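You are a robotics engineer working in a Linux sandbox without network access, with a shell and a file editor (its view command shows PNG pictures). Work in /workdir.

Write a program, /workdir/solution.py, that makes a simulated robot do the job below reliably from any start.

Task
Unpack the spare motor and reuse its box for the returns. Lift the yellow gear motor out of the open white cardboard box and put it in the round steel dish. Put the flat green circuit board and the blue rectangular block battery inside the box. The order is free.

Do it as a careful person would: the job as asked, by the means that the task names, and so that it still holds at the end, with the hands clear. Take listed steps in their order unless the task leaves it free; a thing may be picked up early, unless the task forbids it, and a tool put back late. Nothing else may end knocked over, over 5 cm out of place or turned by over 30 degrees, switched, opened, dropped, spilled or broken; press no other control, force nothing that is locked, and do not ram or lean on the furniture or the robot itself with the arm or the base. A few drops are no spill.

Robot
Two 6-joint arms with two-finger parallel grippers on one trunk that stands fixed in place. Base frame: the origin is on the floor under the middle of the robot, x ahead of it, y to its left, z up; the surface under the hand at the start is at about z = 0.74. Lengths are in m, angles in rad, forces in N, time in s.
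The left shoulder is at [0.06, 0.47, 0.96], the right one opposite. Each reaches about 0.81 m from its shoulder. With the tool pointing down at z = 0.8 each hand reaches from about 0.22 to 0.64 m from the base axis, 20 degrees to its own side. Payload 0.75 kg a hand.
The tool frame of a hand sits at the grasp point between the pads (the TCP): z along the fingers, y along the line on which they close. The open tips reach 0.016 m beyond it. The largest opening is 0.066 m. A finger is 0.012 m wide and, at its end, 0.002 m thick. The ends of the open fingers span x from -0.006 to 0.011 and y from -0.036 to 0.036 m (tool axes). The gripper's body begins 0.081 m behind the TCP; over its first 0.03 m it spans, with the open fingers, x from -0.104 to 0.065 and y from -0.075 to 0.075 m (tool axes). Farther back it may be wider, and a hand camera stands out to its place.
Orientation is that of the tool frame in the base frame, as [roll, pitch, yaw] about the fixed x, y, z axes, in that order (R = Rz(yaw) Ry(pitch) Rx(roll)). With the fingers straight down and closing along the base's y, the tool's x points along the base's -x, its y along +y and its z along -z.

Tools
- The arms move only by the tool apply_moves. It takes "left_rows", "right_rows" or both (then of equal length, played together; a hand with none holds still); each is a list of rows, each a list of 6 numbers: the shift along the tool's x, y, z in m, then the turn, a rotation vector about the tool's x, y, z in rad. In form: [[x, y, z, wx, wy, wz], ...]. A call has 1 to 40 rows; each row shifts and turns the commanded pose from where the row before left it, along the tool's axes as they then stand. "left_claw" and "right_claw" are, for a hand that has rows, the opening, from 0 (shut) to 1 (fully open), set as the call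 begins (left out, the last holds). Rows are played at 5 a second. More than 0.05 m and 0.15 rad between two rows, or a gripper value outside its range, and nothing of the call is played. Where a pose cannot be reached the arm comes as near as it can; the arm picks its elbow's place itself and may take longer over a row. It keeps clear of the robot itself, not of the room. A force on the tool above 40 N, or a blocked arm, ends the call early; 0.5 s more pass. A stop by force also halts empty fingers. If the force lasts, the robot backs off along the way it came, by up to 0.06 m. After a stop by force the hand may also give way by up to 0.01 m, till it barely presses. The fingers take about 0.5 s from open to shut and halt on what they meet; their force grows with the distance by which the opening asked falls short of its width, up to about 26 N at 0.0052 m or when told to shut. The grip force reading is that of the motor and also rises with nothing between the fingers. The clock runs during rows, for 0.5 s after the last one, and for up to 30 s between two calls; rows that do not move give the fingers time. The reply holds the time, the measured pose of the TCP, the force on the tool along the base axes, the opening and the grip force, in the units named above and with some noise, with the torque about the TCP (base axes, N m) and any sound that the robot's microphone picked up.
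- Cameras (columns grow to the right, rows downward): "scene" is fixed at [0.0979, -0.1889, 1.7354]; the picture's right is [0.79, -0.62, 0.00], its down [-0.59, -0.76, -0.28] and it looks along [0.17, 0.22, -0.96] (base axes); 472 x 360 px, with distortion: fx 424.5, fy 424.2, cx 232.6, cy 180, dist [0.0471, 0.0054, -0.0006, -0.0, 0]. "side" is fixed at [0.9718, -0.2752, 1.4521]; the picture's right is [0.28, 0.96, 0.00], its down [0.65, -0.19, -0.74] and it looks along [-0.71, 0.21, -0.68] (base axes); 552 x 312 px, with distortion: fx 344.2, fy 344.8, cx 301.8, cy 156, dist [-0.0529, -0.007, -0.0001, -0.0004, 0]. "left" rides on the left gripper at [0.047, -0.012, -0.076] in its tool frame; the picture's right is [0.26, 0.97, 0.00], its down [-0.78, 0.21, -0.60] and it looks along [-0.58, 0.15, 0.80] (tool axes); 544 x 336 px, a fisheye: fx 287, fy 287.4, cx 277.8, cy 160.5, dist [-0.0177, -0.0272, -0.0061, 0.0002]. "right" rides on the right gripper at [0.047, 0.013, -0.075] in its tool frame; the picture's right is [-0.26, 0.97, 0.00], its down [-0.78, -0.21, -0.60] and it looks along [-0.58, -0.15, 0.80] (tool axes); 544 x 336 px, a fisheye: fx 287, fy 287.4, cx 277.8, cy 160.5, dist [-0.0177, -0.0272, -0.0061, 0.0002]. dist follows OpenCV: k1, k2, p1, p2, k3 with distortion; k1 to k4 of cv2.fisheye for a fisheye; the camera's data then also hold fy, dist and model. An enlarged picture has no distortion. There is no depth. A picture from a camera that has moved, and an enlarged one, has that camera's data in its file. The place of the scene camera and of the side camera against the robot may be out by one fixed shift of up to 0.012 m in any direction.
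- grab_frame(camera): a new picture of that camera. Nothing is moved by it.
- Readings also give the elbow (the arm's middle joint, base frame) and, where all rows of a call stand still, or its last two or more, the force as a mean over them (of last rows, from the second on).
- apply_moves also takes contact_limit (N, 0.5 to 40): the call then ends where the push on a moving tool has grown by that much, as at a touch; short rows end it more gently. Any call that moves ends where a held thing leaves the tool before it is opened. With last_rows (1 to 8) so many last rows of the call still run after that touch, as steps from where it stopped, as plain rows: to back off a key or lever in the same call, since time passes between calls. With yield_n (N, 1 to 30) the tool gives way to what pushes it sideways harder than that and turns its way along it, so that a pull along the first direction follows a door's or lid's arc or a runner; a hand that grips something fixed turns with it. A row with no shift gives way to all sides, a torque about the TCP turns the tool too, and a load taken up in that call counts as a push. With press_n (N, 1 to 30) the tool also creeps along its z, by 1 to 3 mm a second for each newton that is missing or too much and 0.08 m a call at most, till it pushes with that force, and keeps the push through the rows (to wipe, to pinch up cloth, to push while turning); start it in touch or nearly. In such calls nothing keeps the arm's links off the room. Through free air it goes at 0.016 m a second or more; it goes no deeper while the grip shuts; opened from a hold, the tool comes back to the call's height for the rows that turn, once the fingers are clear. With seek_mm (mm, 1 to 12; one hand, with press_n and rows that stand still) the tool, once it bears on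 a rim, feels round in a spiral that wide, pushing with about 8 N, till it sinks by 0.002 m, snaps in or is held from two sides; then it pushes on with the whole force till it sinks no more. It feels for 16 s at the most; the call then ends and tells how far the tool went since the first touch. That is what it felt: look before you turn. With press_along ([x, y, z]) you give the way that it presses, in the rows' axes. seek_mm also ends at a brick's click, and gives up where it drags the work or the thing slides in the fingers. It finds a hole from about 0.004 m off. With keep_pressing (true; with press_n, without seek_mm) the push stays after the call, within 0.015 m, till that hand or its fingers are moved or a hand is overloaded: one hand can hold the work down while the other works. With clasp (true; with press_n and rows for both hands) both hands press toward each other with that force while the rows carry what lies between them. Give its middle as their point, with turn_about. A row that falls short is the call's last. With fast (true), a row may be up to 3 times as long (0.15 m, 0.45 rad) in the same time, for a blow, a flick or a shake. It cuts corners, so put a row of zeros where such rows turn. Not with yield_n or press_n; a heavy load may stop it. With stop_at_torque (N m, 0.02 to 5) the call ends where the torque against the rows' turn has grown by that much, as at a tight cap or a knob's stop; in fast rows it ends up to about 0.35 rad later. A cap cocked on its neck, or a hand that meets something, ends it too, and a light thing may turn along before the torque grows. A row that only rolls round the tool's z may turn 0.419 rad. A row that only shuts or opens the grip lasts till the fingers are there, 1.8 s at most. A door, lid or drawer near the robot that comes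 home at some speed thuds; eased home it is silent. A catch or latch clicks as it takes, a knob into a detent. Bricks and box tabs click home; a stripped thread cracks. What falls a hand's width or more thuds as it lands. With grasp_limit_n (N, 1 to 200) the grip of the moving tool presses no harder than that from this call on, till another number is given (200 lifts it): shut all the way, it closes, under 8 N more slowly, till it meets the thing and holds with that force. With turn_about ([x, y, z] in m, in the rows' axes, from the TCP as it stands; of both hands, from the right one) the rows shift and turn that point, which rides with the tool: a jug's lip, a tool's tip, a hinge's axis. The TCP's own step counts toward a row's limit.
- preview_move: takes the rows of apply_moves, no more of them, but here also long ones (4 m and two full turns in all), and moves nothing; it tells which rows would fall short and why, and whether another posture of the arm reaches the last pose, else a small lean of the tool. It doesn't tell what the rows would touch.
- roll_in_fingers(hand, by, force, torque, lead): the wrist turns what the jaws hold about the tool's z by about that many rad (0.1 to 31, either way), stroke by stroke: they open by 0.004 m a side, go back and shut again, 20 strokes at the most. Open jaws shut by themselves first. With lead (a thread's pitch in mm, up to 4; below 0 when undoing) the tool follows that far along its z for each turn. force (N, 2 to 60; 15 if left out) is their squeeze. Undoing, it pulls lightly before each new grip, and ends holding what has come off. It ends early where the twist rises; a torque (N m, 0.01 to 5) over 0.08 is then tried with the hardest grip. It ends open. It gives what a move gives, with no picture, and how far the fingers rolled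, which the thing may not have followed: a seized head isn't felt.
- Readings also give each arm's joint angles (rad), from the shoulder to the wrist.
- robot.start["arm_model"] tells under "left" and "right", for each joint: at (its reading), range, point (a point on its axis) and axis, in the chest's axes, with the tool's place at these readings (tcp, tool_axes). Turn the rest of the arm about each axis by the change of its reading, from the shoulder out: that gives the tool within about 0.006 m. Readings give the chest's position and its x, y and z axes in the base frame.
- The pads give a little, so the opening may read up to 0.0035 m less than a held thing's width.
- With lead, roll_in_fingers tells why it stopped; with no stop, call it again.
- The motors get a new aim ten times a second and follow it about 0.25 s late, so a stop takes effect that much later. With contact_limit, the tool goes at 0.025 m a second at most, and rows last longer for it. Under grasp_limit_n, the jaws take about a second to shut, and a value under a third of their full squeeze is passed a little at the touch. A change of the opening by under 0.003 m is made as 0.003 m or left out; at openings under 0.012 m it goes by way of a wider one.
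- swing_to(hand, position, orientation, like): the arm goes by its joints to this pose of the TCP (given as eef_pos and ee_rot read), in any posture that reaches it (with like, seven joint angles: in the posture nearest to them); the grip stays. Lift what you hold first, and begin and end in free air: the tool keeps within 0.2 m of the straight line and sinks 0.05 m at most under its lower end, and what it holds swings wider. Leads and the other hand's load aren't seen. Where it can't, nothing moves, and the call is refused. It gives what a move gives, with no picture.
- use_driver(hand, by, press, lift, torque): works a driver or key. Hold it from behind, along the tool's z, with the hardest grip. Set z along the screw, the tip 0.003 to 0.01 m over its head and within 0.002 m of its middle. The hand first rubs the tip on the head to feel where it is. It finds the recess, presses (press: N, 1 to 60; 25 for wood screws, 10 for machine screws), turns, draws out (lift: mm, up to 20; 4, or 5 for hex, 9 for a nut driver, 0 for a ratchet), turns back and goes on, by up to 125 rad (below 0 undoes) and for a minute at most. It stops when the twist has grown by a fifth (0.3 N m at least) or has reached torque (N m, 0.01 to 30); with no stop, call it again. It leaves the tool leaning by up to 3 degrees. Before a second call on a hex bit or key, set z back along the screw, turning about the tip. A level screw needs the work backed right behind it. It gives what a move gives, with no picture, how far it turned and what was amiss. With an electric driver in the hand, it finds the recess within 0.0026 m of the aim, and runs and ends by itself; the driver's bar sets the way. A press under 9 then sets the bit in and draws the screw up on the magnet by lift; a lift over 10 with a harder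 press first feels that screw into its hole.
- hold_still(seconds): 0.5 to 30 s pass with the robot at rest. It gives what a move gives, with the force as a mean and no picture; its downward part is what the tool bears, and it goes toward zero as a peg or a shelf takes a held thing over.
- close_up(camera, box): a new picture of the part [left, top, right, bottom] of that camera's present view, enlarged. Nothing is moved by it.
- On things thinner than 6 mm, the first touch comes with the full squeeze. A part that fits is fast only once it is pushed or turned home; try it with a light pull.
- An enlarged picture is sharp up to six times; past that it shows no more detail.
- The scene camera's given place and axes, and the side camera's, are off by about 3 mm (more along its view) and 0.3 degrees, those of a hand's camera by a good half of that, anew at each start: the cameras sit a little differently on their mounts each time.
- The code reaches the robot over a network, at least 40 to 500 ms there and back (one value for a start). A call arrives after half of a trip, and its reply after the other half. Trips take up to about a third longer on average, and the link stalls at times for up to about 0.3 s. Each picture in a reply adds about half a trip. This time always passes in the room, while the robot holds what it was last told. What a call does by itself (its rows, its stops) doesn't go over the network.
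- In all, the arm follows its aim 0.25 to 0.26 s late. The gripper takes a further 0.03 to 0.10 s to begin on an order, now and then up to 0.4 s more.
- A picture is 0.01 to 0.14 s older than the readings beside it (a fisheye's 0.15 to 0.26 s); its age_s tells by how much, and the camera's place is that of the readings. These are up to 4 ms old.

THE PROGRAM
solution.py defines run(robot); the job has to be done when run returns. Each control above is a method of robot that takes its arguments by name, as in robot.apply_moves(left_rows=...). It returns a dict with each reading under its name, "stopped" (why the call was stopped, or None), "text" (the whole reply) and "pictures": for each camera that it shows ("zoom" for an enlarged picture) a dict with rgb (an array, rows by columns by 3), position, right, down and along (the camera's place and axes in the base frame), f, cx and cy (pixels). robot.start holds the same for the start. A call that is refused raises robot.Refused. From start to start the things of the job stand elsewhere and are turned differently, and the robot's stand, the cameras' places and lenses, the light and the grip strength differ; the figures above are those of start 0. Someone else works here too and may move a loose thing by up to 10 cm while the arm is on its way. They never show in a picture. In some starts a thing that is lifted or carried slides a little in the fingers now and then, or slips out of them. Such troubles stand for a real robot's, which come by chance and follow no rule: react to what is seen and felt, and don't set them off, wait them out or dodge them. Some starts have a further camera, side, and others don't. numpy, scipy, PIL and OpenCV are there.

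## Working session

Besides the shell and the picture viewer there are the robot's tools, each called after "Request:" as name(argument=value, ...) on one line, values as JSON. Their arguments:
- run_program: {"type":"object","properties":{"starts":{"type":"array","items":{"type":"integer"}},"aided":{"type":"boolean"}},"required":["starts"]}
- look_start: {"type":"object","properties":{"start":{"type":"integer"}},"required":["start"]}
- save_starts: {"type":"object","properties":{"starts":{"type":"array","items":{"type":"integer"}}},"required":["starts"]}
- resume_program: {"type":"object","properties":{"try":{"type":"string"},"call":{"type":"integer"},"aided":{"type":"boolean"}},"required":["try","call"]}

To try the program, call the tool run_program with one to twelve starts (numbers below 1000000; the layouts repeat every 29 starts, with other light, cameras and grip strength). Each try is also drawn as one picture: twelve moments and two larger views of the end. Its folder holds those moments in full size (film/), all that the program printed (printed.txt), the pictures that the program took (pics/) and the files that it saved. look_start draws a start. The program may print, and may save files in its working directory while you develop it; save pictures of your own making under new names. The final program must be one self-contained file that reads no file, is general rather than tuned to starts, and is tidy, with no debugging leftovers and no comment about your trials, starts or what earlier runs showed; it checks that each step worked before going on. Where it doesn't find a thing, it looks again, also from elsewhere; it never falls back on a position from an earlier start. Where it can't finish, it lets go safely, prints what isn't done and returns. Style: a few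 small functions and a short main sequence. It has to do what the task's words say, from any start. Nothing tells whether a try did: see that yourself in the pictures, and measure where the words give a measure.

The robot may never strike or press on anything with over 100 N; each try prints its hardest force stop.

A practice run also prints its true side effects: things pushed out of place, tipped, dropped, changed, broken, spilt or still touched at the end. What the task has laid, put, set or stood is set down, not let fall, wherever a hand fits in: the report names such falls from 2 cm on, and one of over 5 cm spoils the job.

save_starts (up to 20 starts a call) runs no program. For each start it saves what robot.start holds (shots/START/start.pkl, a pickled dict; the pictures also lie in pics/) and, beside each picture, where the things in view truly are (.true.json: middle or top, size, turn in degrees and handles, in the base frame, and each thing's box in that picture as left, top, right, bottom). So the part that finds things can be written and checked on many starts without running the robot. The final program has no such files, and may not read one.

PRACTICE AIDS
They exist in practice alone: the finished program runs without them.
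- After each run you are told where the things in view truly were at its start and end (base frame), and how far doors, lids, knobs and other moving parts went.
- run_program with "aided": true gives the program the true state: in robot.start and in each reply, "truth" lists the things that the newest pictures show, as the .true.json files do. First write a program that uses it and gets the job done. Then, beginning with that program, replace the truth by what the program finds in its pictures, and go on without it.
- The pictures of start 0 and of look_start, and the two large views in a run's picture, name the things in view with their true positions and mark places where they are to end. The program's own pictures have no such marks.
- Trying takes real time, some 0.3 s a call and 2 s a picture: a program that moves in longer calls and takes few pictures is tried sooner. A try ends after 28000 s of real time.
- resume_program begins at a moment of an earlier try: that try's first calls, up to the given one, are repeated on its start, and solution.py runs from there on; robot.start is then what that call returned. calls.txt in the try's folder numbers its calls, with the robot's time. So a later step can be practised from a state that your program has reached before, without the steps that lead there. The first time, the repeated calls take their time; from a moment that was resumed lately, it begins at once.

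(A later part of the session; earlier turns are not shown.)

```bash
cd /workdir; cat runs/030_start106/dbg.txt | head -150; cat runs/030_start106/printed.txt | head -40
```

```text
      1 left to [0.25 0.47 1.08] miss [ 3.9  0.3 -1.3 -0.8  0.1 -0. ] [10.1, -1.9, 5.3] 0.066 0.372
      2 right to [ 0.25 -0.47  1.08] miss [ 2.1 -1.3  0.1  0.2 -0.1 -0.1] [9.6, 2.5, 4.7] 0.066 0.372
   locate box [((0.99), [0.276, -0.049], None), ((0.3), [0.696, 0.187], None), ((0.24), [0.627, -0.19], None)]
      err box [-1.7 -1.7] 0 true [0.278, -0.047, 0.788] 104.0 0
   locate dish [((0.77), [0.321, 0.124], None), ((0.24), [0.681, 0.033], None), ((0.18), [0.106, 0.312], None)]
   locate circuit board [((0.92), [0.552, -0.016], None), ((0.43), [0.564, 0.105], None)]
      err circuit board [-0.  -0.7] 0 true [0.552, -0.015, 0.746] 100.0 0
   locate motor [((0.99), [0.286, -0.047], 'box')]
      err motor [-9.  -5.8] -3 true [0.279, -0.044, 0.766] 104.0 0
   locate battery [((0.93), [0.343, -0.192], None), ((0.63), [0.347, -0.197], None), ((0.5), [0.344, -0.191], None)]
      err battery [-1.  -3.1] 1 true [0.344, -0.189, 0.764] -108.0 0
      11 left to [0.3  0.3  0.95] miss [-5.   3.7  2.2  0.4 -0.  -0.2] [-9.7, 8.6, -1.4] 0.066 0.35
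   look 12 left True [-7.5 -8.2  5.8 -2.9 -0.9  5. ]
      13 left to [0.33 0.14 0.93] miss [ 2.5 -0.7  0.1  0.1 -0.3  0.5] [-11.6, 14.4, -3.1] 0.066 0.464
   look 14 left True [ 2.5  0.5 -4.1 -0.1 -0.1 -0. ]
      15 left to [0.4  0.17 0.93] miss [-1.4 -1.6 -1.7 -0.2  0.2 -0.8] [-14.2, 11.7, -1.9] 0.066 0.493
   look 16 left True [-0.6 -0.9 -0.9  0.   0.   0. ]
      17 left to [0.25 0.47 1.08] miss [-0.6 -2.2 -6.  -0.6  0.9  0.3] [1.9, -2.3, -8.1] 0.066 0.378
      18 right to [ 0.3  -0.3   0.95] miss [-5.5 -1.8  0.8 -0.3 -0.2  0.2] [-8.7, -8.8, -1.7] 0.066 0.35
   look 19 right True [-2.5 -3.5  2.6  1.9  2.3 -2.8]
      20 right to [ 0.33 -0.14  0.93] miss [ 3.7  0.4 -0.8 -0.1 -0.5 -0.5] [-9.0, -13.0, -3.1] 0.066 0.461
   look 21 right True [-3.5  2.1 -0.8  0.2  0.2  0. ]
      22 right to [ 0.4  -0.17  0.93] miss [-1.9  3.1  0.5  0.4  0.4  0.9] [-12.7, -11.4, -1.7] 0.066 0.487
   look 23 right True [ 0.7 -0.3 -0.5  0.   0.  -0. ]
ways motor [((0.4), 'left', 0), ((0.4), 'left', 0), ((2.1), 'right', 0), ((2.6), 'right', 0)]
      24 right to [ 0.25 -0.47  1.08] miss [ 0.   0.5 -5.2  0.1  0.8 -0.2] [2.5, 1.8, -6.3] 0.066 0.37
      25 left to [ 0.251 -0.052  0.904] miss [ 6.6  3.3 -0.4  0.8 -1.2 -0. ] [-10.1, 29.3, -4.2] 0.066 0.575
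   look 26 left True [-0.8 -2.7 -0.7 -0.3  0.1 -0.1]
   rim box 0.92 [0.4 1.  0.1]
      elsewhere 0.52
      err box [-1.3 -0.8] 0 true [0.278, -0.047, 0.788] 104.0 0
   locate motor [((0.97), [0.287, -0.045], 'box')]
      err motor [-8.3 -5. ] -1 true [0.279, -0.044, 0.766] 104.0 0
  grasp 0.4 [0.0014 0.0003 0.0216]
      27 left to [ 0.252 -0.052  0.882] miss [ 2.  -2.4  4.9 -0.1 -0.4 -0.2] [1.9, -6.5, 6.4] 0.066 0.571
   look 28 left True [0.4 0.  0.3 0.  0.  0. ]
   rim box 0.88 [-0.2  0.  -0.2]
      elsewhere 0.6
      err box [-1.5 -0.8] 0 true [0.278, -0.047, 0.788] 104.0 0
   locate motor [((0.98), [0.29, -0.045], 'box')]
      err motor [-6.  -4.2] -2 true [0.279, -0.044, 0.766] 104.0 0
  grasp 0.4 [-0.0014 -0.0003  0.0216]
      30 left to [ 0.269 -0.047  0.881] miss [-3.6  0.6 -5.   0.3  0.3  0. ] [3.9, -13.0, 3.5] 0.043 0.572
      31 left to [ 0.269 -0.047  0.881] miss [-2.   1.3 -5.1  0.3  0.3  0.1] [-3.0, 7.4, -2.1] 0.043 0.572
      32 left to [ 0.269 -0.047  0.881] miss [ 0.6  0.9  0.2  0.4 -0.4 -0. ] [-6.7, 17.6, -4.1] 0.043 0.572
      33 left to [ 0.27  -0.047  0.868] miss [ 1.  -1.6  8.2 -0.8 -0.2 -0.4] [3.4, -9.5, 5.2] 0.043 0.57
      34 left to [ 0.27  -0.047  0.868] miss [ 1.3 -1.1  4.2 -0.7 -0.2 -0.1] [1.7, -6.7, 6.3] 0.043 0.57
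      35 left to [ 0.27  -0.047  0.856] miss [ 0.   0.4 -0.1  0.2  0.2  0.3] [2.8, -5.7, 5.1] 0.043 0.568
      36 left to [ 0.271 -0.047  0.843] miss [-0.5 -0.  -0.7  0.3  0.1  0.2] [1.0, -0.5, 5.3] 0.043 0.566
      37 left to [ 0.272 -0.047  0.83 ] miss [-1.1 -0.2 -0.3 -0.2 -0.1 -0.1] [0.5, -4.0, 5.0] 0.043 0.565
      38 left to [ 0.272 -0.047  0.818] miss [-0.6 -0.8 -0.5 -0.1 -0.  -0.2] [0.3, -5.6, 5.5] 0.043 0.564
      39 left to [ 0.273 -0.048  0.805] miss [ 0.5  0.   0.9 -0.2 -0.  -0.2] [1.9, -5.4, 5.1] 0.043 0.563
      40 left to [ 0.273 -0.048  0.792] miss [-0.1  3.7 -4.7  1.1  0.4  0.2] [-7.4, 17.6, 4.2] 0.043 0.562
      41 left to [ 0.274 -0.048  0.78 ] miss [ 1.3 -0.8  1.3 -0.2 -0.1  0.1] [-6.8, 14.7, 5.5] 0.043 0.562
  call 42 stopped in row 3 (left hand): the force on the tool changed by as much as was asked; the commanded pose now lies on the row's line, as far along as the tool got ["stopped in row 3 (left hand): the force on the tool changed by as much as was asked; the commanded pose now lies on the row's line, as far along as the tool got"]
  gripped motor 0.0271
      45 left to [ 0.276 -0.049  0.8  ] miss [ 0.2 -0.7 -0.5 -0.4 -0.1  0.1] [2.5, -9.3, -7.9] 0.0271 0.564
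      46 left to [ 0.274 -0.049  0.838] miss [ 0.6  3.1 -1.7  0.4  0.1 -0. ] [-0.5, 1.7, -8.1] 0.0271 0.567
      47 left to [ 0.272 -0.048  0.876] miss [-0.9 -1.   0.2  0.  -0.1 -0.1] [-0.1, 2.3, -9.5] 0.0271 0.572
      48 left to [ 0.27  -0.048  0.914] miss [ 0.3 -1.  -0.6  0.2 -0.1 -0. ] [0.4, 0.8, -9.0] 0.0271 0.577
  deliver motor 0.0 ideal 0.0 left lean 3 [-0.0009 -0.0023  0.0354]
      49 left to [0.245 0.063 0.914] miss [ 0.2 -0.8  9.2 -1.2 -0.4 -0.2] [7.2, -19.1, -0.3] 0.0269 0.469
   look 50 left True [-0.1  0.9 -0.1  0.  -0.   0. ]
   rim dish 0.5 [ 2.6 -0.5  1.2]
      elsewhere 0.47
      err dish [1.5 1.8] -33 true [0.322, 0.122, 0.761] -168.0 0
      51 left to [0.323 0.129 0.914] miss [ 2.4 -3.   3.3 -0.6  0.1  0.1] [6.2, -10.7, -2.6] 0.0264 0.457
      52 left to [0.323 0.129 0.912] miss [-0.8  1.7 -0.7  0.1  0.6  0.1] [10.8, -12.8, -0.2] 0.0264 0.456
      53 left to [0.323 0.128 0.898] miss [ 1.   0.4  7.7 -0.7 -1.   0.2] [7.3, -8.1, 3.3] 0.0264 0.452
      54 left to [0.323 0.127 0.885] miss [ 1.2 -2.2  6.6 -0.7 -0.5  0. ] [2.4, -3.2, 5.4] 0.0264 0.449
      55 left to [0.323 0.127 0.872] miss [-0.2  0.2  0.7 -0.1 -0.2 -0.2] [3.5, -3.0, 6.1] 0.0264 0.446
      56 left to [0.324 0.126 0.859] miss [-0.  -0.  -0.8  0.2  0.2 -0.2] [2.8, -2.0, 6.7] 0.0264 0.444
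      57 left to [0.324 0.125 0.845] miss [-0.1  0.8  0.   0.2  0.2 -0.1] [3.5, -2.3, 5.9] 0.0264 0.442
      58 left to [0.324 0.125 0.832] miss [-1.  -0.   0.  -0.2 -0.2  0.6] [3.5, -3.2, 6.2] 0.0264 0.44
      59 left to [0.324 0.124 0.819] miss [-1.1 -0.6 -0.2 -0.1  0.2 -0.5] [1.7, -2.7, 5.9] 0.0264 0.439
      60 left to [0.325 0.124 0.806] miss [ 0.  -0.5 -0.1 -0.2  0.1 -0.2] [0.7, -1.5, 5.7] 0.0264 0.438
      61 left to [0.325 0.123 0.793] miss [ 1.5  0.5  0.7  0.  -0.2  0.4] [2.9, -1.9, 5.3] 0.0264 0.437
      62 left to [0.325 0.122 0.779] miss [-1.1  1.6 -1.8  0.6  0.2  0.3] [-1.7, 4.0, 5.0] 0.0264 0.437
      63 left to [0.325 0.122 0.775] miss [ 0.8 -1.4  1.6 -0.3 -0.3 -0.1] [2.1, -1.3, 6.0] 0.0264 0.437
      66 left to [0.326 0.121 0.802] miss [-1.1  0.9 -1.9 -0.1  0.   0. ] [1.7, -1.3, -8.7] 0.0463 0.439
      67 left to [0.325 0.123 0.84 ] miss [-2.1  1.  -1.4  0.1  0.3  0. ] [-1.8, 1.3, -9.6] 0.0463 0.442
      68 left to [0.324 0.125 0.879] miss [ 0.6 -0.9 -0.4  0.   0.  -0.1] [-2.2, 0.9, -9.2] 0.0463 0.449
      69 left to [0.306 0.147 0.904] miss [ 3.9 -1.9  5.8 -0.5 -0.7  0.2] [11.9, -14.4, -3.0] 0.066 0.43
   look 70 left True [ 0.1  0.1 -0.1 -0.  -0.   0. ]
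   inside motor 1.81
ways circuit board [((8.4), 'right', -60), ((12.4), 'left', 25), ((15.2), 'left', 0), ((19.7), 'right', 0), ((38.7), 'left', 0), ((42.3), 'right', 0)]
      71 left to [0.25 0.47 1.08] miss [-3.6  4.7 -1.8 -1.5  0.2 -0. ] [0.7, -2.2, -9.4] 0.066 0.379
      72 right to [ 0.506 -0.105  0.905] miss [ 2.3 -4.7  4.7 -0.7 -0.2 -0.5] [-16.0, -11.3, 0.1] 0.066 0.503
   look 73 right True [ 0.5 -0.3 -0.5 -0.  -0.1 -0.1]
   locate circuit board [((0.89), [0.552, -0.016], None), ((0.87), [0.552, -0.016], None), ((0.24), [0.567, 0.099], None)]
      err circuit board [-0.2 -1.2] 1 true [0.552, -0.015, 0.746] 100.0 0
      74 right to [ 0.535 -0.05   0.796] miss [-0.8  1.9 -1.8 -0.1  0.3  0.6] [-15.7, -13.7, 4.7] 0.066 0.545
   look 75 right True [ 0.2 -0.4 -0.6 -0.   0.1  0.1]
   locate circuit board [((0.57), [0.617, -0.007], None), ((0.56), [0.617, -0.006], None)]
      err circuit board [-0.9 -0.5] -1 true [0.618, -0.006, 0.746] 99.0 0
TROUBLE 75 the circuit board lies otherwise than it did
ways circuit board [((17.5), 'right', -59), ((25.1), 'left', 48)]
      77 right to [ 0.534 -0.048  0.819] miss [ 0.5  1.8  1.4  0.5 -0.3  0.1] [10.2, 7.6, -6.8] 0.066 0.548
      78 right to [ 0.526 -0.064  0.85 ] miss [ 0.7  1.2  3.2  0.1 -0.5  0. ] [18.4, 15.1, -5.4] 0.066 0.535
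      79 right to [ 0.518 -0.08   0.88 ] miss [0.3 1.5 1.1 0.  0.  0. ] [17.4, 14.0, -3.5] 0.066 0.524
      80 right to [ 0.535 -0.148  0.905] miss [-1.  -1.4  1.3  0.6  0.2  0. ] [16.5, 9.2, -3.7] 0.066 0.46
   look 81 right True [-0.4 -0.4 -0.1 -0.1  0.2 -0.1]
   locate circuit board [((0.84), [0.618, -0.007], None), ((0.82), [0.619, -0.007], None)]
      err circuit board [-0.1 -0.6] 0 true [0.618, -0.006, 0.746] 99.0 0
      82 right to [ 0.59  -0.055  0.795] miss [ 6.1 -1.5 19.1  0.5 -1.5 -0.3] [-19.5, -13.0, 5.1] 0.066 0.547
      83 right to [ 0.59  -0.055  0.795] miss [ 0.3  1.4 -0.1 -0.1  0.2 -0.1] [-18.9, -12.3, 4.9] 0.066 0.547
   look 84 right True [ 0.9 -0.  -0.3 -0.1 -0.1 -0. ]
   locate circuit board [((0.76), [0.619, -0.006], None), ((0.73), [0.619, -0.006], None)]
      err circuit board [0.8 0.2] 0 true [0.618, -0.006, 0.746] 99.0 0
      86 right to [ 0.604 -0.031  0.79 ] miss [-0.6 -0.8 -0.1 -0.1 -0.3  0.2] [-22.8, -15.5, 5.3] 0.0439 0.572
      87 right to [ 0.609 -0.023  0.78 ] miss [-0.8 -0.  -0.1 -0.1  0.6  0.2] [-18.4, -12.9, 7.4] 0.0439 0.577
      88 right to [ 0.613 -0.015  0.771] miss [ 2.   0.9  3.4  0.2 -0.5  0.1] [-5.5, -4.0, 6.9] 0.0439 0.577
  call 89 stopped in row 2 (right hand): the force on the tool changed by as much as was asked; the commanded pose now lies on the row's line, as far along as the tool got ["stopped in row 2 (right hand): the force on the tool changed by as much as was asked; the commanded pose now lies on the row's line, as far along as the tool got"]
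  call 91 None ['right hand out of reach, approached as far as the arm can: row 9 (row 9: joint 2 at its end (1 is at the shoulder); short by 0.0 m and 0.017 rad)']
      93 right to [ 0.618 -0.018  0.792] miss [ -3.2  -3.9 -23.7  -1.7   1.2   0. ] [14.6, 16.6, -10.3] 0.0439 0.574
      94 right to [ 0.618 -0.018  0.792] miss [-1.1 -3.1 -9.3 -0.9  0.6 -0.5] [18.1, 19.3, -12.9] 0.0439 0.574
      95 right to [ 0.583 -0.032  0.821] miss [ 1.4  0.6  3.3  0.1  0.2 -0. ] [14.0, 17.0, -9.2] 0.0439 0.538
      96 right to [ 0.548 -0.045  0.851] miss [ 0.4  0.   1.4  0.3 -0.5  0.1] [12.2, 14.1, -7.4] 0.0439 0.503
      97 right to [ 0.513 -0.059  0.88 ] miss [-1.7  0.3  2.3  0.1 -0.3  0.3] [11.9, 12.4, -7.5] 0.0439 0.471
      98 right to [ 0.549 -0.126  0.88 ] miss [-3.9  1.   6.2  0.8  0.1 -0.1] [-8.6, -2.6, -2.0] 0.066 0.478
   look 99 right True [-0.5 -0.3  0.   0.   0.1 -0. ]
   locate circuit board [((0.85), [0.618, -0.007], None), ((0.84), [0.618, -0.007], None)]
      err circuit board [ 0.1 -1.7] 1 true [0.618, -0.005, 0.746] 99.0 0
ways circuit board [((20.4), 'right', -60), ((25.4), 'left', 48)]
      100 right to [ 0.535 -0.148  0.905] miss [ 2.5  1.7 -6.9  0.1  0.5 -0. ] [15.0, 9.4, -6.0] 0.066 0.459
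   look 101 right True [ 0.   0.3 -0.3  0.  -0.   0.1]
   locate circuit board [((0.86), [0.618, -0.006], None), ((0.84), [0.618, -0.007], None)]
      err circuit board [-0.4 -1.4] 1 true [0.618, -0.005, 0.746] 99.0 0
      102 right to [ 0.59  -0.055  0.795] miss [ 3.1 -3.9 19.   0.4 -1.1 -0. ] [-18.4, -12.1, 5.5] 0.066 0.546
      103 right to [ 0.59  -0.055  0.795] miss [-1.1  1.5 -0.1 -0.3 -0.2  0.2] [-17.8, -12.2, 6.6] 0.066 0.546
   look 104 right True [ 0.5  0.1  0.1 -0.1 -0.  -0. ]
   locate circuit board [((0.76), [0.619, -0.006], None), ((0.74), [0.619, -0.006], None)]
      err circuit board [ 0.6 -0.8] 0 true [0.618, -0.005, 0.746] 99.0 0
      106 right to [ 0.603 -0.032  0.791] miss [ 1.6 -0.8  0.7 -0.1 -0.   0. ] [-22.7, -15.4, 5.9] 0.0439 0.57
      107 right to [ 0.608 -0.024  0.781] miss [-1.6 -0.2 -1.7 -0.2  0.5 -0.2] [-19.9, -14.4, 7.6] 0.0439 0.575
      108 right to [ 0.613 -0.015  0.771] miss [ 1.6  0.1  0.6  0.2 -0.1  0.2] [-17.3, -12.6, 9.6] 0.0439 0.576
  call 109 stopped in row 4 (right hand): the force on the tool changed by as much as was asked; the commanded pose now lies on the row's line, as far along as the tool got ["stopped in row 4 (right hand): the force on the tool changed by as much as was asked; the commanded pose now lies on the row's line, as far along as the tool got"]
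  call 110 None ['right hand out of reach, approached as far as the arm can: row 4 (row 4: joint 2 at its end (1 is at the shoulder); short by 0.0 m and 0.0 rad)']
  call 111 None ['right hand out of reach, approached as far as the arm can: row 9 (row 9: joint 2 at its end (1 is at the shoulder); short by 0.001 m and 0.035 rad)']
      113 right to [ 0.618 -0.017  0.792] miss [ -3.   -3.  -24.1  -1.7   1.3   0.1] [17.4, 18.6, -8.4] 0.0439 0.576
      114 right to [ 0.618 -0.017  0.792] miss [ -2.7  -2.4 -10.   -0.8   0.4   0.2] [18.4, 20.3, -11.9] 0.0439 0.576
      115 right to [ 0.618 -0.017  0.792] miss [-2.3 -1.8 -4.4 -0.2  0.4 -0.2] [8.8, 8.0, -8.6] 0.0439 0.576
      116 right to [ 0.586 -0.031  0.821] miss [ 3.3  0.4  6.4  0.6 -0.7 -0.2] [14.4, 15.9, -8.0] 0.0439 0.542
      117 right to [ 0.555 -0.045  0.85 ] miss [ 0.8 -0.3  3.   0.3 -0.   0.2] [12.6, 14.8, -7.6] 0.0439 0.51
      118 right to [ 0.523 -0.059  0.88 ] miss [-0.1  1.4  2.  -0.1 -0.   0. ] [12.0, 13.0, -7.5] 0.0439 0.48
      119 right to [ 0.548 -0.126  0.88 ] miss [-4.7  1.7  0.3  0.5  0.4  0.2] [-2.3, -0.2, -5.5] 0.066 0.477
   look 120 right True [-0.3 -0.4 -0.1  0.   0.1  0. ]
   locate circuit board [((0.86), [0.618, -0.007], None), ((0.84), [0.619, -0.007], None)]
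      err circuit board [-0.  -1.1] 1 true [0.618, -0.006, 0.746] 99.0 0
ways circuit board [((23.2), 'right', -60), ((25.4), 'left', 48)]
Trouble: the circuit board lies otherwise than it did.
Trouble: something is in the hand's way.
Trouble: something is in the hand's way.
Trouble: something is in the hand's way.
Trouble: something is in the hand's way.
Trouble: something is in the hand's way.
Not done: the circuit board isn't in the box.
```

```bash
cd /workdir/dev; cat p3_arm.py p4_plan.py
```

```text
# ---------------------------------------------------------------- an arm

class Trouble(Exception):
    """A step didn't go as planned."""


class Moved(Trouble):
    """A thing was seen in a new place."""


class Blocked(Trouble):
    """The hand has met something."""


class Lost(Trouble):
    """A thing can't be seen or can't be reached."""


class Arm:
    """One arm. All poses are true ones; the error of its readings is learnt from what its camera sees."""

    REACH = 0.577  # from shoulder to wrist; any straighter and the joints' friction reads as a push
    # How large the errors may be: joint zeros, sag of shoulder and elbow, the map's place,
    # and the camera's place on the hand.
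    SPREAD = np.r_[0.02, 0.01, 0.015, 0.06, 0.02, 0.03, 0.04, 0.04, 0.008, 0.008, 0.002, [0.005] * 3,
                   [0.0018] * 3, [0.003] * 3]

    def __init__(self, robot, side):
        model = robot.start["arm_model"][side]
        shoulder, elbow, wrist = np.array(model["point"])[[1, 3, 5]]
        self.robot, self.side, self.reading = robot, side, robot.start
        self.shoulder = shoulder + robot.start["chest position"]
        self.upper, self.fore, self.hand = np.linalg.norm(np.diff([shoulder, elbow, wrist, model["tcp"]], axis=0), axis=1)
        self.errors, self.rest = np.zeros(len(self.SPREAD)), np.zeros(6)
        self.normal, self.evidence = np.diag(self.SPREAD ** -2.0), np.zeros(len(self.SPREAD))
        self.looks, self.asked = 0, self.width
        self.load, self.hold = None, None  # the thing in the fingers, and its pose in the tool frame

    @property
    def width(self):
        return self.reading[self.side + "_grip_width"]

    @property
    def squeeze(self):
        return self.reading[self.side + "_finger_force"]

    @property
    def read_pose(self):
        turn = Rotation.from_euler("xyz", self.reading[self.side + "_ee_rot"]).as_rotvec()
        return frame(self.reading[self.side + "_eef_pos"], turn)

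    @property
    def pose(self):
        return nudged(self.read_pose, self.offset(self.read_pose))

    def solids(self):
        """The fingers and their load, in the tool frame."""
        load = [apply(self.hold, self.load.bulk() * 1.1)] if self.load else []
        return [finger(self.width, -1), finger(self.width, 1)] + load

    def wrist(self, pose):
        return pose[..., :3, 3] - self.hand * pose[..., :3, 2]

    def joints(self, pose):
        """The elbow's place and the six joints' axes at a pose (or a stack of them)."""
        out = self.wrist(pose) - self.shoulder
        span, across = np.linalg.norm(out, axis=-1, keepdims=True), unit(np.cross(UP, out))
        along = np.minimum((self.upper ** 2 + span ** 2 - self.fore ** 2) / (2 * span), self.upper)
        upper = along * unit(out) + np.sqrt(np.maximum(self.upper ** 2 - along ** 2, 0)) * np.cross(unit(out), across)
        bend = unit(np.cross(out - upper, pose[..., :3, 2]))
        bend *= np.sign((bend * across).sum(-1, keepdims=True))
        return self.shoulder + upper, np.broadcast_arrays(UP, across, across, unit(out - upper), bend, pose[..., :3, 2])

    def slopes(self, pose):
        """How each of the errors shifts and turns the hand at this pose."""
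        tcp, wrist, (elbow, axes) = pose[:3, 3], self.wrist(pose), self.joints(pose)
        joints = np.r_[np.cross(axes, tcp - [self.shoulder, self.shoulder, elbow, wrist, wrist, wrist]).T, np.transpose(axes)]
        sag = joints[:, 1:3] * [np.hypot(*(wrist - joint)[:2]) for joint in (self.shoulder, elbow)]
        return np.c_[joints, sag, np.eye(6), np.kron(np.eye(2), pose[:3, :3])]

    def offset(self, read):
        return self.slopes(read)[:, :-6] @ self.errors[:-6] + self.rest

    def as_read(self, pose):
        read = pose
        for _ in range(3):
            read = nudged(pose, -self.offset(read))
        return read

    def stretch(self, pose):
        return np.linalg.norm(self.wrist(pose) - self.shoulder - self.errors[8:11], axis=-1)

    def leaning(self, pose):
        """The pose, with the fingers leaning outward if that is needed to reach it."""
        across = np.cross(pose[:3, 3] - self.shoulder, UP)
        for _ in range(50):
            if self.stretch(pose) <= self.REACH:
                break
            pose = nudged(pose, np.r_[0, 0, 0, 0.015 * unit(across)])
        return pose

    def look(self, table):
        """A view from the hand camera; it also refines what is known of the arm's errors."""
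        picture = self.robot.grab_frame(camera=self.side)["pictures"][self.side]
        view, read = fisheye_view(picture), self.read_pose
        expected = self.pose  #D
        mount, slopes = np.linalg.inv(read) @ view.pose, self.slopes(read)
        view.pose = nudged(read, slopes @ self.errors + self.rest) @ mount
        for solid in self.solids():
            view = view.masked(apply(self.pose, solid))
        information = register(view, table, self.looks > 1)
        if information is not None:
            measured = twist_between(read, view.pose @ np.linalg.inv(mount))
            lever = np.eye(6)
            lever[:3, 3:] = np.cross(np.eye(3), read[:3, 3] - view.pose[:3, 3]).T
            noise = lever @ np.linalg.inv(information) @ lever.T + np.diag([0.0002] * 3 + [0.0007] * 3) ** 2
            unmodelled = np.diag([0.0005] * 3 + [0.0015] * 3) ** 2
            weight = np.linalg.inv(noise + unmodelled)
            self.normal += slopes.T @ weight @ slopes
            self.evidence += slopes.T @ weight @ measured
            self.errors = np.linalg.solve(self.normal, self.evidence)
            self.rest = unmodelled @ weight @ (measured - slopes @ self.errors)
            self.looks += 1
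        dbg('   look', len(_LOG) - 1, self.side, information is not None, (twist_between(expected, self.pose) * ([1e3] * 3 + [57.3] * 3)).round(1))  #D
        return view

    def play(self, poses, still=2, width=None, **options):
        """Plays the steps from the present reading through these poses (as read), with the fingers so wide."""
        if width is not None:
            self.asked = float(np.clip(width, 0, 0.066))
            options[self.side + "_claw"] = self.asked / 0.066
        path = [self.read_pose] + poses
        steps = [np.linalg.inv(a) @ b for a, b in zip(path, path[1:])]
        rows = [np.r_[step[:3, 3], turn_of(step)].tolist() for step in steps] + [[0.0] * 6] * still
        for first in range(0, len(rows), 40):
            self.reading = self.robot.apply_moves(**{self.side + "_rows": rows[first:first + 40]}, **options)
            if self.load and (self.width < 0.008 or "left the tool" in str(self.reading["stopped"])):
                lost, self.load = self.load, None
                raise Trouble(f"the {lost.name} slipped out of the fingers")
            if self.reading["stopped"]:
                raise Blocked(self.reading["stopped"])

    def grip(self, width):
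        self.play([], 3, width)

    def step(self, goal, pace=0.03, **options):
        """One move on a straight line for the wrist; the hand turns the way that its last joint allows."""
        ends = [self.read_pose, self.as_read(goal)]
        wrists = [self.wrist(pose) for pose in ends]
        outward = [heading(wrist - self.shoulder) for wrist in wrists]
        yaws = [out + wrap(heading(pose[:3, 1]) - np.pi / 2 - out) for pose, out in zip(ends, outward)]
        leans = [turn_of(frame(turn=-UP * yaw) @ pose @ hand_pose((0, 0, 0), 0).T) for pose, yaw in zip(ends, yaws)]
        turning = abs(yaws[1] - yaws[0]) + np.linalg.norm(leans[1] - leans[0])
        length = np.linalg.norm(wrists[1] - wrists[0]) + self.hand * np.linalg.norm(leans[1] - leans[0])
        poses = []
        for part in np.linspace(0, 1, int(max(length / pace, turning / 0.13)) + 2)[1:]:
            wrist, yaw, lean = (a + part * (b - a) for a, b in (wrists, yaws, leans))
            pose = frame(wrist, UP * yaw) @ frame(turn=lean) @ hand_pose((0, 0, 0), 0)
            poses.append(pose @ frame((0, 0, self.hand)))
        self.play(poses, **options)
        dbg('     ', len(_LOG) - 1, self.side, 'to', goal[:3, 3].round(3), 'miss', (twist_between(goal, self.pose) * ([1e3] * 3 + [57.3] * 3)).round(1), self.reading[self.side + '_ft_force'], self.width, round(self.stretch(goal), 3))  #D

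    def take_up_slack(self):
        """Before a lift: loads the shoulder up to its friction, so that the fingers don't swing inward."""
        across = np.cross(self.pose[:3, 3] - self.shoulder, UP)
        self.play([frame(self.shoulder, 0.04 * unit(across)) @ frame(-self.shoulder) @ self.read_pose], 0)

    def distance(self, goal):
        return np.linalg.norm(goal[:3, 3] - self.pose[:3, 3])

    def miss(self, goal):
        return max(self.distance(goal), 0.07 * np.linalg.norm(twist_between(self.pose, goal)[3:]))

    def move(self, goal, within=0.012, **options):
        """Steps to the goal till the friction's lag is made up. Returns whether the hand got down to it."""
        short = np.inf
        for _ in range(3):
            self.step(goal, **options)
            short, before = self.pose[2, 3] - goal[2, 3], short
            if self.miss(goal) < within or short > max(0.008, before - 0.002):
                break
        return short < max(within, 0.008)


# ---------------------------------------------------------------- choosing the hand's poses

GRID = 0.004                         # side of a cell of the clutter map
PAD = np.array([0.002, 0.0, 0.012])  # between the ends of the pads, in the tool frame
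BODY = np.concatenate([grid.reshape(3, -1).T for grid in (  # the underside of the gripper and its cameras
    np.mgrid[-0.022:0.022:3j, -0.075:0.075:11j, -0.078:0:1j],
    np.mgrid[0.04:0.064:2j, -0.03:0.03:5j, -0.069:0:1j],
    np.mgrid[-0.12:-0.05:4j, -0.025:0.025:3j, -0.085:0:1j])])
BODY = np.r_[BODY, BODY - (0, 0, 0.045), BODY[::2] - (0, 0, 0.11)]  # and the way on which it comes
BEAM = (0.187, 0.845)                # x and z of the upper front edge of the robot's own beam


def clutter_map(view):
    """Guessed heights of what stands around, from its width; the floor beside the bench counts as clutter."""
    free = (view.wood * view.seen > 0.5).astype(np.uint8)
    for thing in THINGS:
        if thing.pose is not None:
            cv2.fillConvexPoly(free, cv2.convexHull(view.project(apply(thing.pose, thing.bulk() * 1.1)).astype(np.int32)), 1)
    taken = cv2.morphologyEx((view.plan(free, cell=GRID) < 0.5).astype(np.uint8), cv2.MORPH_CLOSE, np.ones((2, 2)))
    heights = np.minimum(cv2.distanceTransform(taken, cv2.DIST_L2, 3) * 2 * GRID, 0.05)
    bulky = cv2.morphologyEx(taken, cv2.MORPH_OPEN, cv2.getStructuringElement(cv2.MORPH_ELLIPSE, (25, 25)))
    bulky[:round((0.45 - AREA[0, 0]) / GRID)] = 0  # near the robot, what is that wide is the floor
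    tall = 0.16 * cv2.dilate(cv2.dilate(bulky, np.ones((9, 9))) * taken, np.ones((5, 5)))
    return blur(np.maximum(cv2.dilate(heights, np.ones((9, 9))) * taken, tall).astype(np.float32), 0.8)


def on_map(image, points):
    return map_coordinates(image, np.moveaxis((points[..., :2] - AREA[0]) / GRID, -1, 0), order=1, mode="nearest")


def opening(thing, holder, hand):
    """How wide the fingers open around the thing; the box's walls leave them little room."""
    wish = thing.size[1] + (0.028 if thing.astray else 0.02)
    if holder is not BOX:
        return min(wish, 0.066)
    return min(wish, 0.0525 if abs(hand[:3, 1] @ BOX.pose[:3, 0]) > 0.7 else 0.03)


def grasp_yaws(thing):
    """The yaws from which the thing can be grasped; into the box the fingers fit only square to the walls."""
    if thing.holder is not BOX:
        return [0, np.pi]
    yaws = wrap(heading(BOX.pose[:3, 0]) - heading(thing.pose[:3, 0]) + np.arange(4) * np.pi / 2)
    return [yaw for yaw in yaws if abs(np.cos(yaw)) * opening(thing, BOX, thing.pose @ hand_pose(0 * UP, yaw)) > 0.021]


def hand_cost(bench, arm, hands, thing, holder):
    """How bad each of a stack of hand poses is for work on the thing, on the table or in the holder."""
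    width = opening(thing, holder, hands[0])
    points = apply(hands, np.r_[finger(width, -1), finger(width, 1), BODY])
    depth = np.maximum(TABLE - 0.002 - points[..., 2], np.maximum((BEAM - points[..., ::2]).min(-1), 0))
    if holder is None:
        depth += 0.25 * np.maximum(TABLE + on_map(bench.clutter, points) - points[..., 2], 0)
    for other in THINGS:
        if other.pose is not None and other is not thing and other.holder is None:
            within, under = other.inside(points)
            deep = np.minimum(other.wall - within, under) if other is holder else np.minimum(within, under) + 0.008
            depth = np.maximum(depth, deep)
    stretch = arm.stretch(hands)
    twisted = np.arccos(np.clip((arm.joints(hands)[1][4] * hands[..., :3, 1]).sum(-1), -1, 1))
    return (depth.max(-1) / 0.003 + depth.sum(-1) / 0.04
            + ((stretch - np.clip(stretch, 0.24, 0.555)) / 0.025) ** 2 + np.maximum(stretch - arm.REACH, 0) / 0.001
            + (twisted / 3) ** 2 + 30 * np.maximum(twisted - 2.8, 0))


def tips_at(width, height, along, across, yaw, tilt, roll):
    """Hand poses in a thing's frame, with the lowest fingertip at this height above its foot."""
    hands = hand_pose((0, 0, 0), yaw, tilt, roll)
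    lowest = apply(hands, np.r_[finger(width, -1), finger(width, 1)])[..., 2].min(-1)
    pad = hands[..., :3, :3] @ PAD
    hands[..., :3, 3] = np.stack([along - pad[..., 0], across - pad[..., 1], height - lowest], -1)
    return hands


def grasps(thing, params):
    height = max(thing.bite, thing.size[2] - 0.032) - 0.006 * thing.astray
    return tips_at(thing.size[1], height, *np.moveaxis(params, -1, 0))


def best_grasp(bench, arm, thing, yaw, skew=0.06):
    """The cost and the hand's pose, in the thing's frame, of the best grasp from about this yaw."""
    ideal = np.array([0, 0, yaw, 0, 0])
    slack = np.array([0.012, 0.002, skew, 0.45, 0.04] if thing is BOARD else [0.003, 0.002, skew, 0.45, 0.08])
    if thing.astray:
        slack[[0, 1, 4]] = 0.012, (opening(thing, BOX, thing.pose @ grasps(thing, ideal)) - thing.size[1]) / 4, 0.15

    def score(params):
        steep = 40 * np.maximum(abs(params[:, 3] - 0.3) - 0.42, 0)
        hands = thing.pose @ grasps(thing, params)
        return -(((params - ideal) / slack) ** 2).sum(1) - steep - hand_cost(bench, arm, hands, thing, thing.holder)
    params, value = climb(score, ideal, np.minimum(slack, 0.6), 12, 250)
    return -value, grasps(thing, params)


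def set_down_poses(thing, params, level):
    """Poses of the thing from x, y, yaw, height and lean; and the cost of its drop or of pressing it level."""
    poses = frame(turn=np.c_[params[:, 4:], 0 * params[:, 0]]) @ standing(params[:, :3] * (0, 0, 1), 0)
    pressed = np.maximum(-apply(poses, thing.bulk())[..., 2].min(-1) - params[:, 3], 0)
    poses[:, :3, 3] = np.c_[params[:, :2], level + params[:, 3]]
    lean = np.linalg.norm(params[:, 4:], axis=1)
    return poses, (params[:, 3] ** 2 + pressed ** 2) / 0.01 ** 2 + lean ** 2 * (thing.size[2] / 0.007 + 1) + (lean / 0.42) ** 4


def best_delivery(bench, arm, thing, hold, holder):
    """The cost and the hand's pose, in the holder's frame, of the best way to set the thing down in it."""
    middle = np.r_[holder.pose[:2, 3], heading(holder.pose[:3, 0]) + np.pi / 2]
    level = TABLE + holder.floor - thing.legs + 0.006 * any(other.holder is holder for other in THINGS if other is not thing)
    slack = np.array([0.004, 0.004, 0.05] if holder is BOX else [0.012, 0.012, 9.0])

    def score(params):
        poses, cost = set_down_poses(thing, params, level)
        off = params[:, :3] - middle
        off[:, 2] = wrap(off[:, 2], np.pi)
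        jut = np.maximum(holder.wall + 0.003 - holder.inside(apply(poses, thing.bulk()))[0].min(-1), 0) / 0.002
        return -cost - jut - ((off / slack) ** 2).sum(1) - hand_cost(bench, arm, poses @ np.linalg.inv(hold), thing, holder)
    spread = [*np.minimum(slack, 0.8), 0.004, 0.15, 0.15]
    params, value = max((climb(score, [*middle + (0, 0, turn), 0.003, 0, 0], spread, 14, 250) for turn in (0, np.pi)),
                        key=lambda fit: fit[1])
    return -value, np.linalg.inv(holder.pose) @ set_down_poses(thing, params[None], level)[0][0] @ np.linalg.inv(hold)


def best_relay(bench, arm, taker, thing):
    """The hand's pose for setting its load down on a free spot where the taker can grasp it from straight above."""
    room = cv2.distanceTransform((bench.clutter < 0.003).astype(np.uint8), cv2.DIST_L2, 3) * GRID
    upright = grasps(thing, np.array([[0, 0, 0, 0, 0], [0, 0, np.pi, 0, 0]]))

    def score(params):
        poses, cost = set_down_poses(thing, params, TABLE)
        spots, corners = standing(params[:, :3], TABLE), apply(poses, thing.bulk())
        gap = on_map(room, corners).min(-1)
        for other in THINGS:
            if other.pose is not None and other is not thing:
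                gap = np.minimum(gap, -other.inside(corners)[0].max(-1))
        cost = 3 * cost + (np.maximum(0.05 - gap, 0) / 0.018) ** 2
        cost += 4 * sum(np.linalg.norm(params[:, :2] - end[:2, 3], axis=1) for end in (arm.pose, JOBS[thing].pose) if end is not None)
        cost += np.minimum(*(hand_cost(bench, taker, spots @ grasp, thing, None) for grasp in upright))
        return -cost - hand_cost(bench, arm, poses @ np.linalg.inv(arm.hold), thing, None)
    starts = RANDOM.uniform([0.17, -0.35, -np.pi, 0, 0, 0], [0.55, 0.35, np.pi, 0, 0, 0], (3000, 6))
    params, value = max((climb(score, start, [0.02, 0.02, 0.3, 0.001, 0.08, 0.08], 9, 120)
                         for start in starts[np.argsort(-score(starts))[:5]]), key=lambda fit: fit[1])
    dbg('  relay', round(-value, 1), params.round(3))  #D
    return set_down_poses(thing, params[None], TABLE)[0][0] @ np.linalg.inv(arm.hold)
```

```bash
cd /workdir/dev; cat p5_act.py; ls ../runs/030_start106 ../runs/030_start106/film
```

```text
# ---------------------------------------------------------------- moving near things

CARRY = TABLE + BOX.size[2] + 0.025  # the level that fingers and loads stay above between places
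DANGLE = 0.052                       # how far below the TCP a load may come to hang if it slides or pivots


def backed(arm, hand, height):
    """The hand drawn back along its fingers till the TCP is at this height."""
    return arm.leaning(hand @ frame((0, 0, (height - hand[2, 3]) / hand[2, 2])))


def above(arm, hand, level, aside=(0, 0)):
    """The hand shifted aside, and drawn back till its fingers and their load clear the level."""
    hand = hand @ frame((*aside, 0))
    hanging = hand[2, 3] - apply(hand, np.concatenate(arm.solids()))[:, 2].min()
    return backed(arm, hand, level + max(hanging, DANGLE if arm.load else 0))


def heights(start, end, stride):
    return np.linspace(start, end, int(abs(end - start) / stride) + 2)[1:]


def lift(arm, height):
    goal = arm.leaning(nudged(arm.pose, np.r_[UP * height, 0, 0, 0]))
    arm.take_up_slack()
    arm.move(goal, 0.4 * height, still=0)
    return goal


def rise(arm):
    """Straight up off whatever the hand touches, then back along the fingers."""
    if arm.width < arm.asked - 0.0009:  # wedged between the box's walls, the fingers would lift it
        arm.grip(arm.width - 0.004)
    top = above(arm, arm.pose, CARRY)[2, 3]
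    if arm.pose[2, 3] < top - 0.012:
        clear = lift(arm, 0.025)
        for height in heights(clear[2, 3], max(top, clear[2, 3]), 0.04):
            arm.step(backed(arm, clear, height), still=0)


def lower(arm, hand):
    """Along the fingers to the pose, in short steps; a touch may end the way a little earlier."""
    arm.move(backed(arm, hand, arm.pose[2, 3] - 0.005), 0.004)
    way = heights(arm.pose[2, 3], hand[2, 3] + 0.004, 0.014)
    with suppress(Blocked):
        if all(arm.move(backed(arm, hand, height), 0.008, still=1) for height in way):
            arm.step(hand, contact_limit=8)
    if arm.pose[2, 3] - hand[2, 3] > (0.025 if arm.load else 0.012):
        raise Blocked("something is in the hand's way")


def alike(a, b):
    return np.linalg.norm(twist_between(a, b) / ([0.025] * 3 + [0.4] * 3)) < 1


def check(view, *things):
    for thing in filter(None, things):
        if not follow(view, thing):
            thing.missed_at.append(thing.pose[:3, 3])
            raise Trouble(f"the {thing.name} doesn't show where it was")


def close_in(bench, arm, thing, hand, plan):
    """Brings the empty hand just over the thing. After each look at it, plan gives the pose to go to."""
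    bench.make_way(arm)
    rise(arm)
    for level in (CARRY + 0.025, TABLE + (thing.holder or thing).bulk()[:, 2].max() + 0.028):
        if not arm.move(above(arm, hand, level, (0.015, 0)), width=0.066):
            raise Blocked("something is in the hand's way")
        check(arm.look(bench.table), thing.holder, thing)
        before, hand = hand, plan(hand)
        if not alike(before, hand):
            raise Moved(f"the {thing.name} lies otherwise than it did")
    return hand


# ---------------------------------------------------------------- the steps of the job

HOPELESS = 40  # the cost of a pose that isn't worth trying
DETOUR = 6     # the cost of handling a thing once more


def pick(bench, arm, thing, grasp):
    def plan(hand):
        yaw = heading(hand[:3, 1]) - heading(thing.pose[:3, 1])
        cost, grasp = best_grasp(bench, arm, thing, min(grasp_yaws(thing), key=lambda other: abs(wrap(other - yaw))))
        dbg('  grasp', round(cost, 1), grasp[:3, 3])  #D
        if cost > HOPELESS:
            raise Moved(f"the {thing.name} can't be grasped from here")
        return thing.pose @ grasp
    hand = close_in(bench, arm, thing, thing.pose @ grasp, plan)
    width = opening(thing, thing.holder, hand)
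    arm.grip(width)
    lower(arm, hand)
    hand = hand @ frame((np.linalg.inv(hand) @ arm.pose)[:3, 3] * (1, 0, 1))
    thing.handled = True
    arm.grip(0)
    dbg('  gripped', thing.name, arm.width)  #D
    if not -0.006 < arm.width - thing.size[1] < 0.008:
        arm.grip(width)
        raise Trouble(f"the fingers missed the {thing.name}")
    arm.load, arm.hold = thing, np.linalg.inv(hand) @ thing.pose
    thing.pose = thing.holder = None
    rise(arm)


def leave_board(arm):
    """Opened around the board, the fingers would wedge in the box and lift it. So they first slide off it."""
    for _ in range(3):
        arm.grip(BOARD.size[1] + 0.0004)
        dbg('  slack', arm.width, arm.squeeze)  #D
        lift(arm, 0.015)
        arm.grip(opening(BOARD, BOX, arm.pose) + 0.001)
        arm.grip(BOARD.size[1] - 0.004)
        dbg('  narrowed', arm.width, arm.squeeze)  #D
        if arm.squeeze < 1:
            break


def set_down(arm, hand, holder):
    lower(arm, hand)
    thing, arm.load = arm.load, None
    if thing is BOARD and holder is BOX:
        leave_board(arm)
    else:
        arm.grip(arm.width + (0.01 if holder is BOX else 0.02))
    rise(arm)


def set_aside(bench, arm, taker):
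    thing, hand = arm.load, best_relay(bench, arm, taker, arm.load)
    arm.move(above(arm, hand, CARRY))
    arm.move(above(arm, hand, TABLE + 0.04))
    arm.look(bench.table)
    set_down(arm, hand, None)
    thing.pose = hand @ arm.hold


def best_taker(bench, thing):
    """The arm that could best deliver the thing if it held it from straight above, after the cost of that."""
    hold = np.linalg.inv(grasps(thing, np.zeros(5)))
    return min(((best_delivery(bench, arm, thing, hold, JOBS[thing])[0], arm) for arm in bench.arms), key=lambda way: way[0])


def deliver(bench, arm):
    """Sets the arm's load down in its holder, or on the way where it can be taken better."""
    thing, holder = arm.load, JOBS[arm.load]
    least, taker = best_taker(bench, thing)
    cost, hand = best_delivery(bench, arm, thing, arm.hold, holder)
    dbg('  deliver', thing.name, round(cost, 1), 'ideal', round(least, 1), taker.side, 'lean', round(np.degrees(np.arccos(-hand[2, 2]))), hand[:3, 3])  #D
    if cost > least + DETOUR:
        return set_aside(bench, arm, taker)
    past_fingers = np.array([[0, -0.1], [0.04, 0.1]]) * (1, np.sign(arm.shoulder[1]))
    lookouts = [above(arm, holder.pose @ hand, CARRY, aside) for aside in past_fingers]
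    arm.move(min(lookouts, key=lambda pose: max(arm.stretch(pose), 0.565)))
    check(arm.look(bench.table), holder)
    hand = holder.pose @ hand
    arm.step(above(arm, hand, CARRY))
    set_down(arm, hand, holder)
    arm.move(above(arm, hand, CARRY + 0.025, (0.025, 0)), width=0.066)
    if not shows_inside(arm.look(bench.table), thing, holder):
        raise Trouble(f"the {thing.name} doesn't show in the {holder.name}")
    thing.holder = holder


def turn_board(bench, arm, angle):
    """Turns the board toward the angle where it lies, with both fingertips pressed on it."""
    sweep, width = np.clip(1.2 * angle, -0.7, 0.7), 0.044
    outward = heading(BOARD.pose[:3, 3] - arm.shoulder)
    tilts = np.arange(0, 0.8, 0.02)

    def plan(_):
        hands = frame(BOARD.pose[:3, 3]) @ tips_at(width, BOARD.legs + BOARD.size[2], 0, 0, outward - sweep / 2, tilts, 0)
        return hands[np.argmin(hand_cost(bench, arm, hands, BOARD, None) + (tilts / 0.45) ** 2)]
    hand = close_in(bench, arm, BOARD, plan(None), plan)
    arm.grip(width)
    lower(arm, hand)
    push = dict(press_n=8, press_along=(-arm.pose[2, :3]).tolist())
    arm.play([], 6, **push)
    pivot = arm.read_pose @ frame(PAD)
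    pull = -0.012 * np.r_[np.cos(outward), np.sin(outward), 0]
    arm.play([nudged(pivot, np.r_[pull, UP * sweep] * part) @ frame(-PAD) for part in np.linspace(0.1, 1, 10)], **push)
    rise(arm)
    arm.move(above(arm, hand, CARRY, (0.015, 0)), width=0.066)
    check(arm.look(bench.table), BOARD)


def ways_to_fetch(bench, thing):
    """Cost, arm and grasp of each way; and by what angle the thing would have to be turned first."""
    least = best_taker(bench, thing)[0]
    for arm in bench.arms:
        outward = heading(thing.pose[:3, 3] - arm.shoulder) - heading(thing.pose[:3, 0])
        for yaw, free in [(yaw, False) for yaw in grasp_yaws(thing)] + [(outward, True)] * (thing is BOARD and not thing.holder):
            cost, grasp = best_grasp(bench, arm, thing, yaw, *[1.5] * free)
            angle = wrap(heading(grasp[:3, 1]) - np.pi / 2, np.pi)
            if cost < HOPELESS:
                hold = np.linalg.inv(frame(turn=-UP * angle * free) @ grasp)
                onward = min(best_delivery(bench, arm, thing, hold, JOBS[thing])[0], least + DETOUR)
                repeats = sum(other is arm and alike(hand, thing.pose @ grasp) for other, hand in bench.tried)
                yield cost + onward + (4 if free else 4 * angle ** 2) + 3 * repeats, arm, grasp, angle * free


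def advance(bench, thing):
    """Takes the thing one step on its way to its holder."""
    arm = next((arm for arm in bench.arms if arm.load is thing), None)
    for needed in [BOX, DISH] + [thing] * (arm is None):
        if needed.pose is None:
            raise Lost(f"the {needed.name} can't be found")
    if arm is None:
        ways = sorted(ways_to_fetch(bench, thing), key=lambda way: way[0])
        dbg('ways', thing.name, [(round(w[0], 1), w[1].side, round(np.degrees(w[3]))) for w in ways])  #D
        if not ways:
            raise Lost(f"the {thing.name} can't be reached")
        _, arm, grasp, angle = ways[0]
        bench.tried.append((arm, thing.pose @ grasp))
        if abs(angle) > 0.1:
            return turn_board(bench, arm, angle)
        pick(bench, arm, thing, grasp)
    deliver(bench, arm)


# ---------------------------------------------------------------- the whole job

TOUR = ((0.30, 0.30, 0.95, 0.7), (0.33, 0.14, 0.93, -2.0), (0.40, 0.17, 0.93, -0.6))  # x, y, z, yaw of the left hand


def undone():
    return [thing for thing, holder in JOBS.items() if thing.holder is not holder]


class Bench:
    """The arms, and maps of the wood's grain and of the clutter."""

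    def __init__(self, robot):
        self.robot, self.arms = robot, [Arm(robot, side) for side in ("left", "right")]
        self.table, self.clutter, self.surveyed = None, None, False
        self.tried = []  # the arm and the hand's pose of each grasp so far

    def make_way(self, worker=None):
        """Takes the other arms off to their sides."""
        for arm in self.arms:
            x, y, z = (0.24, 0.65, 0.905) if arm.load else (0.25, 1.0, 1.08)
            place = hand_pose((x, y * arm.shoulder[1], z), 0)
            if arm is not worker and arm.miss(place) > 0.05:
                if not arm.load and arm.asked == 0:
                    arm.grip(max(arm.width + 0.005, 0.03))
                rise(arm)
                arm.step(place, width=None if arm.load else 0.066)

    def lookouts(self, arm):
        """Poses from which the hand camera sees over the bench and into the holders."""
        side = np.sign(arm.shoulder[1])
        for x, y, z, yaw in TOUR:
            yield hand_pose((x, y * side, z), yaw * side)
        for holder in (BOX, DISH):
            if holder.pose is not None:
                outward = holder.pose[:3, 3] - arm.shoulder
                if np.hypot(*outward[:2]) < 0.65:
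                    yield above(arm, hand_pose(holder.pose[:3, 3], heading(outward)), CARRY + 0.04, (0.035, 0))

    def survey(self, thing):
        """Finds the things with the scene camera, and with the hand cameras where that isn't enough."""
        self.make_way()
        scene = scene_view(self.robot)
        wanted = THINGS if self.table is None else [BOX, DISH] + [thing] * all(arm.load is not thing for arm in self.arms)
        self.table = grain(scene)[0]
        missing = [other for other in wanted if not search(scene, other)]
        for arm in self.arms:
            for pose in self.lookouts(arm):
                if not arm.load and (missing or arm.looks < 3):
                    self.make_way(arm)
                    arm.step(pose)
                    view = arm.look(self.table)
                    missing = [other for other in missing if not search(view, other)]
        self.clutter, self.surveyed = clutter_map(scene), True


def search(view, thing):
    """Looks for the thing anywhere in the view, and returns whether it shows."""
    thing.pose, thing.holder, holder = None, None, JOBS.get(thing)
    if not locate(view, thing) and holder and holder.pose is not None and shows_inside(view, thing, holder):
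        thing.holder = holder
    return thing.pose is not None or thing.holder is not None


def attempt(bench, step, *arguments):
    """Carries out a step, and returns the trouble that it met, if any."""
    try:
        step(bench, *arguments)
    except (Trouble, bench.robot.Refused) as trouble:
        print(f"Trouble: {trouble}.")
        dbg("TROUBLE", len(_LOG) - 1, trouble)  #D
        return trouble


def work_on(bench, thing, patience=14):
    """Advances the thing till it is in its holder; after trouble, the bench is surveyed anew."""
    while thing in undone() and patience > 0:
        if bench.surveyed:
            trouble = attempt(bench, advance, thing)
            patience -= 4 if isinstance(trouble, Lost) else 1
        else:
            trouble = attempt(bench, Bench.survey, thing)
            patience -= bool(trouble)
        if trouble and (not isinstance(trouble, Moved) or patience % 3 == 2):
            bench.surveyed = False
    for arm in bench.arms * 3:
        if arm.load:
            attempt(bench, set_aside, arm, arm)


def run(robot):
    bench = Bench(robot)
    for thing in JOBS:
        if thing is MOTOR or MOTOR.holder is not BOX:
            work_on(bench, thing)
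    for _ in range(3):
        attempt(bench, Bench.make_way)
    for thing in undone():
        print(f"Not done: the {thing.name} isn't in the {JOBS[thing].name}.")
../runs/030_start106:
calls.txt
dbg.txt
film
film.png
log.pkl
pics
printed.txt
solution.py

../runs/030_start106/film:
00_0s.png
01_34s.png
02_66s.png
03_97s.png
04_122s.png
05_154s.png
06_195s.png
07_245s.png
08_316s.png
09_426s.png
10_534s.png
11_628s.png
```

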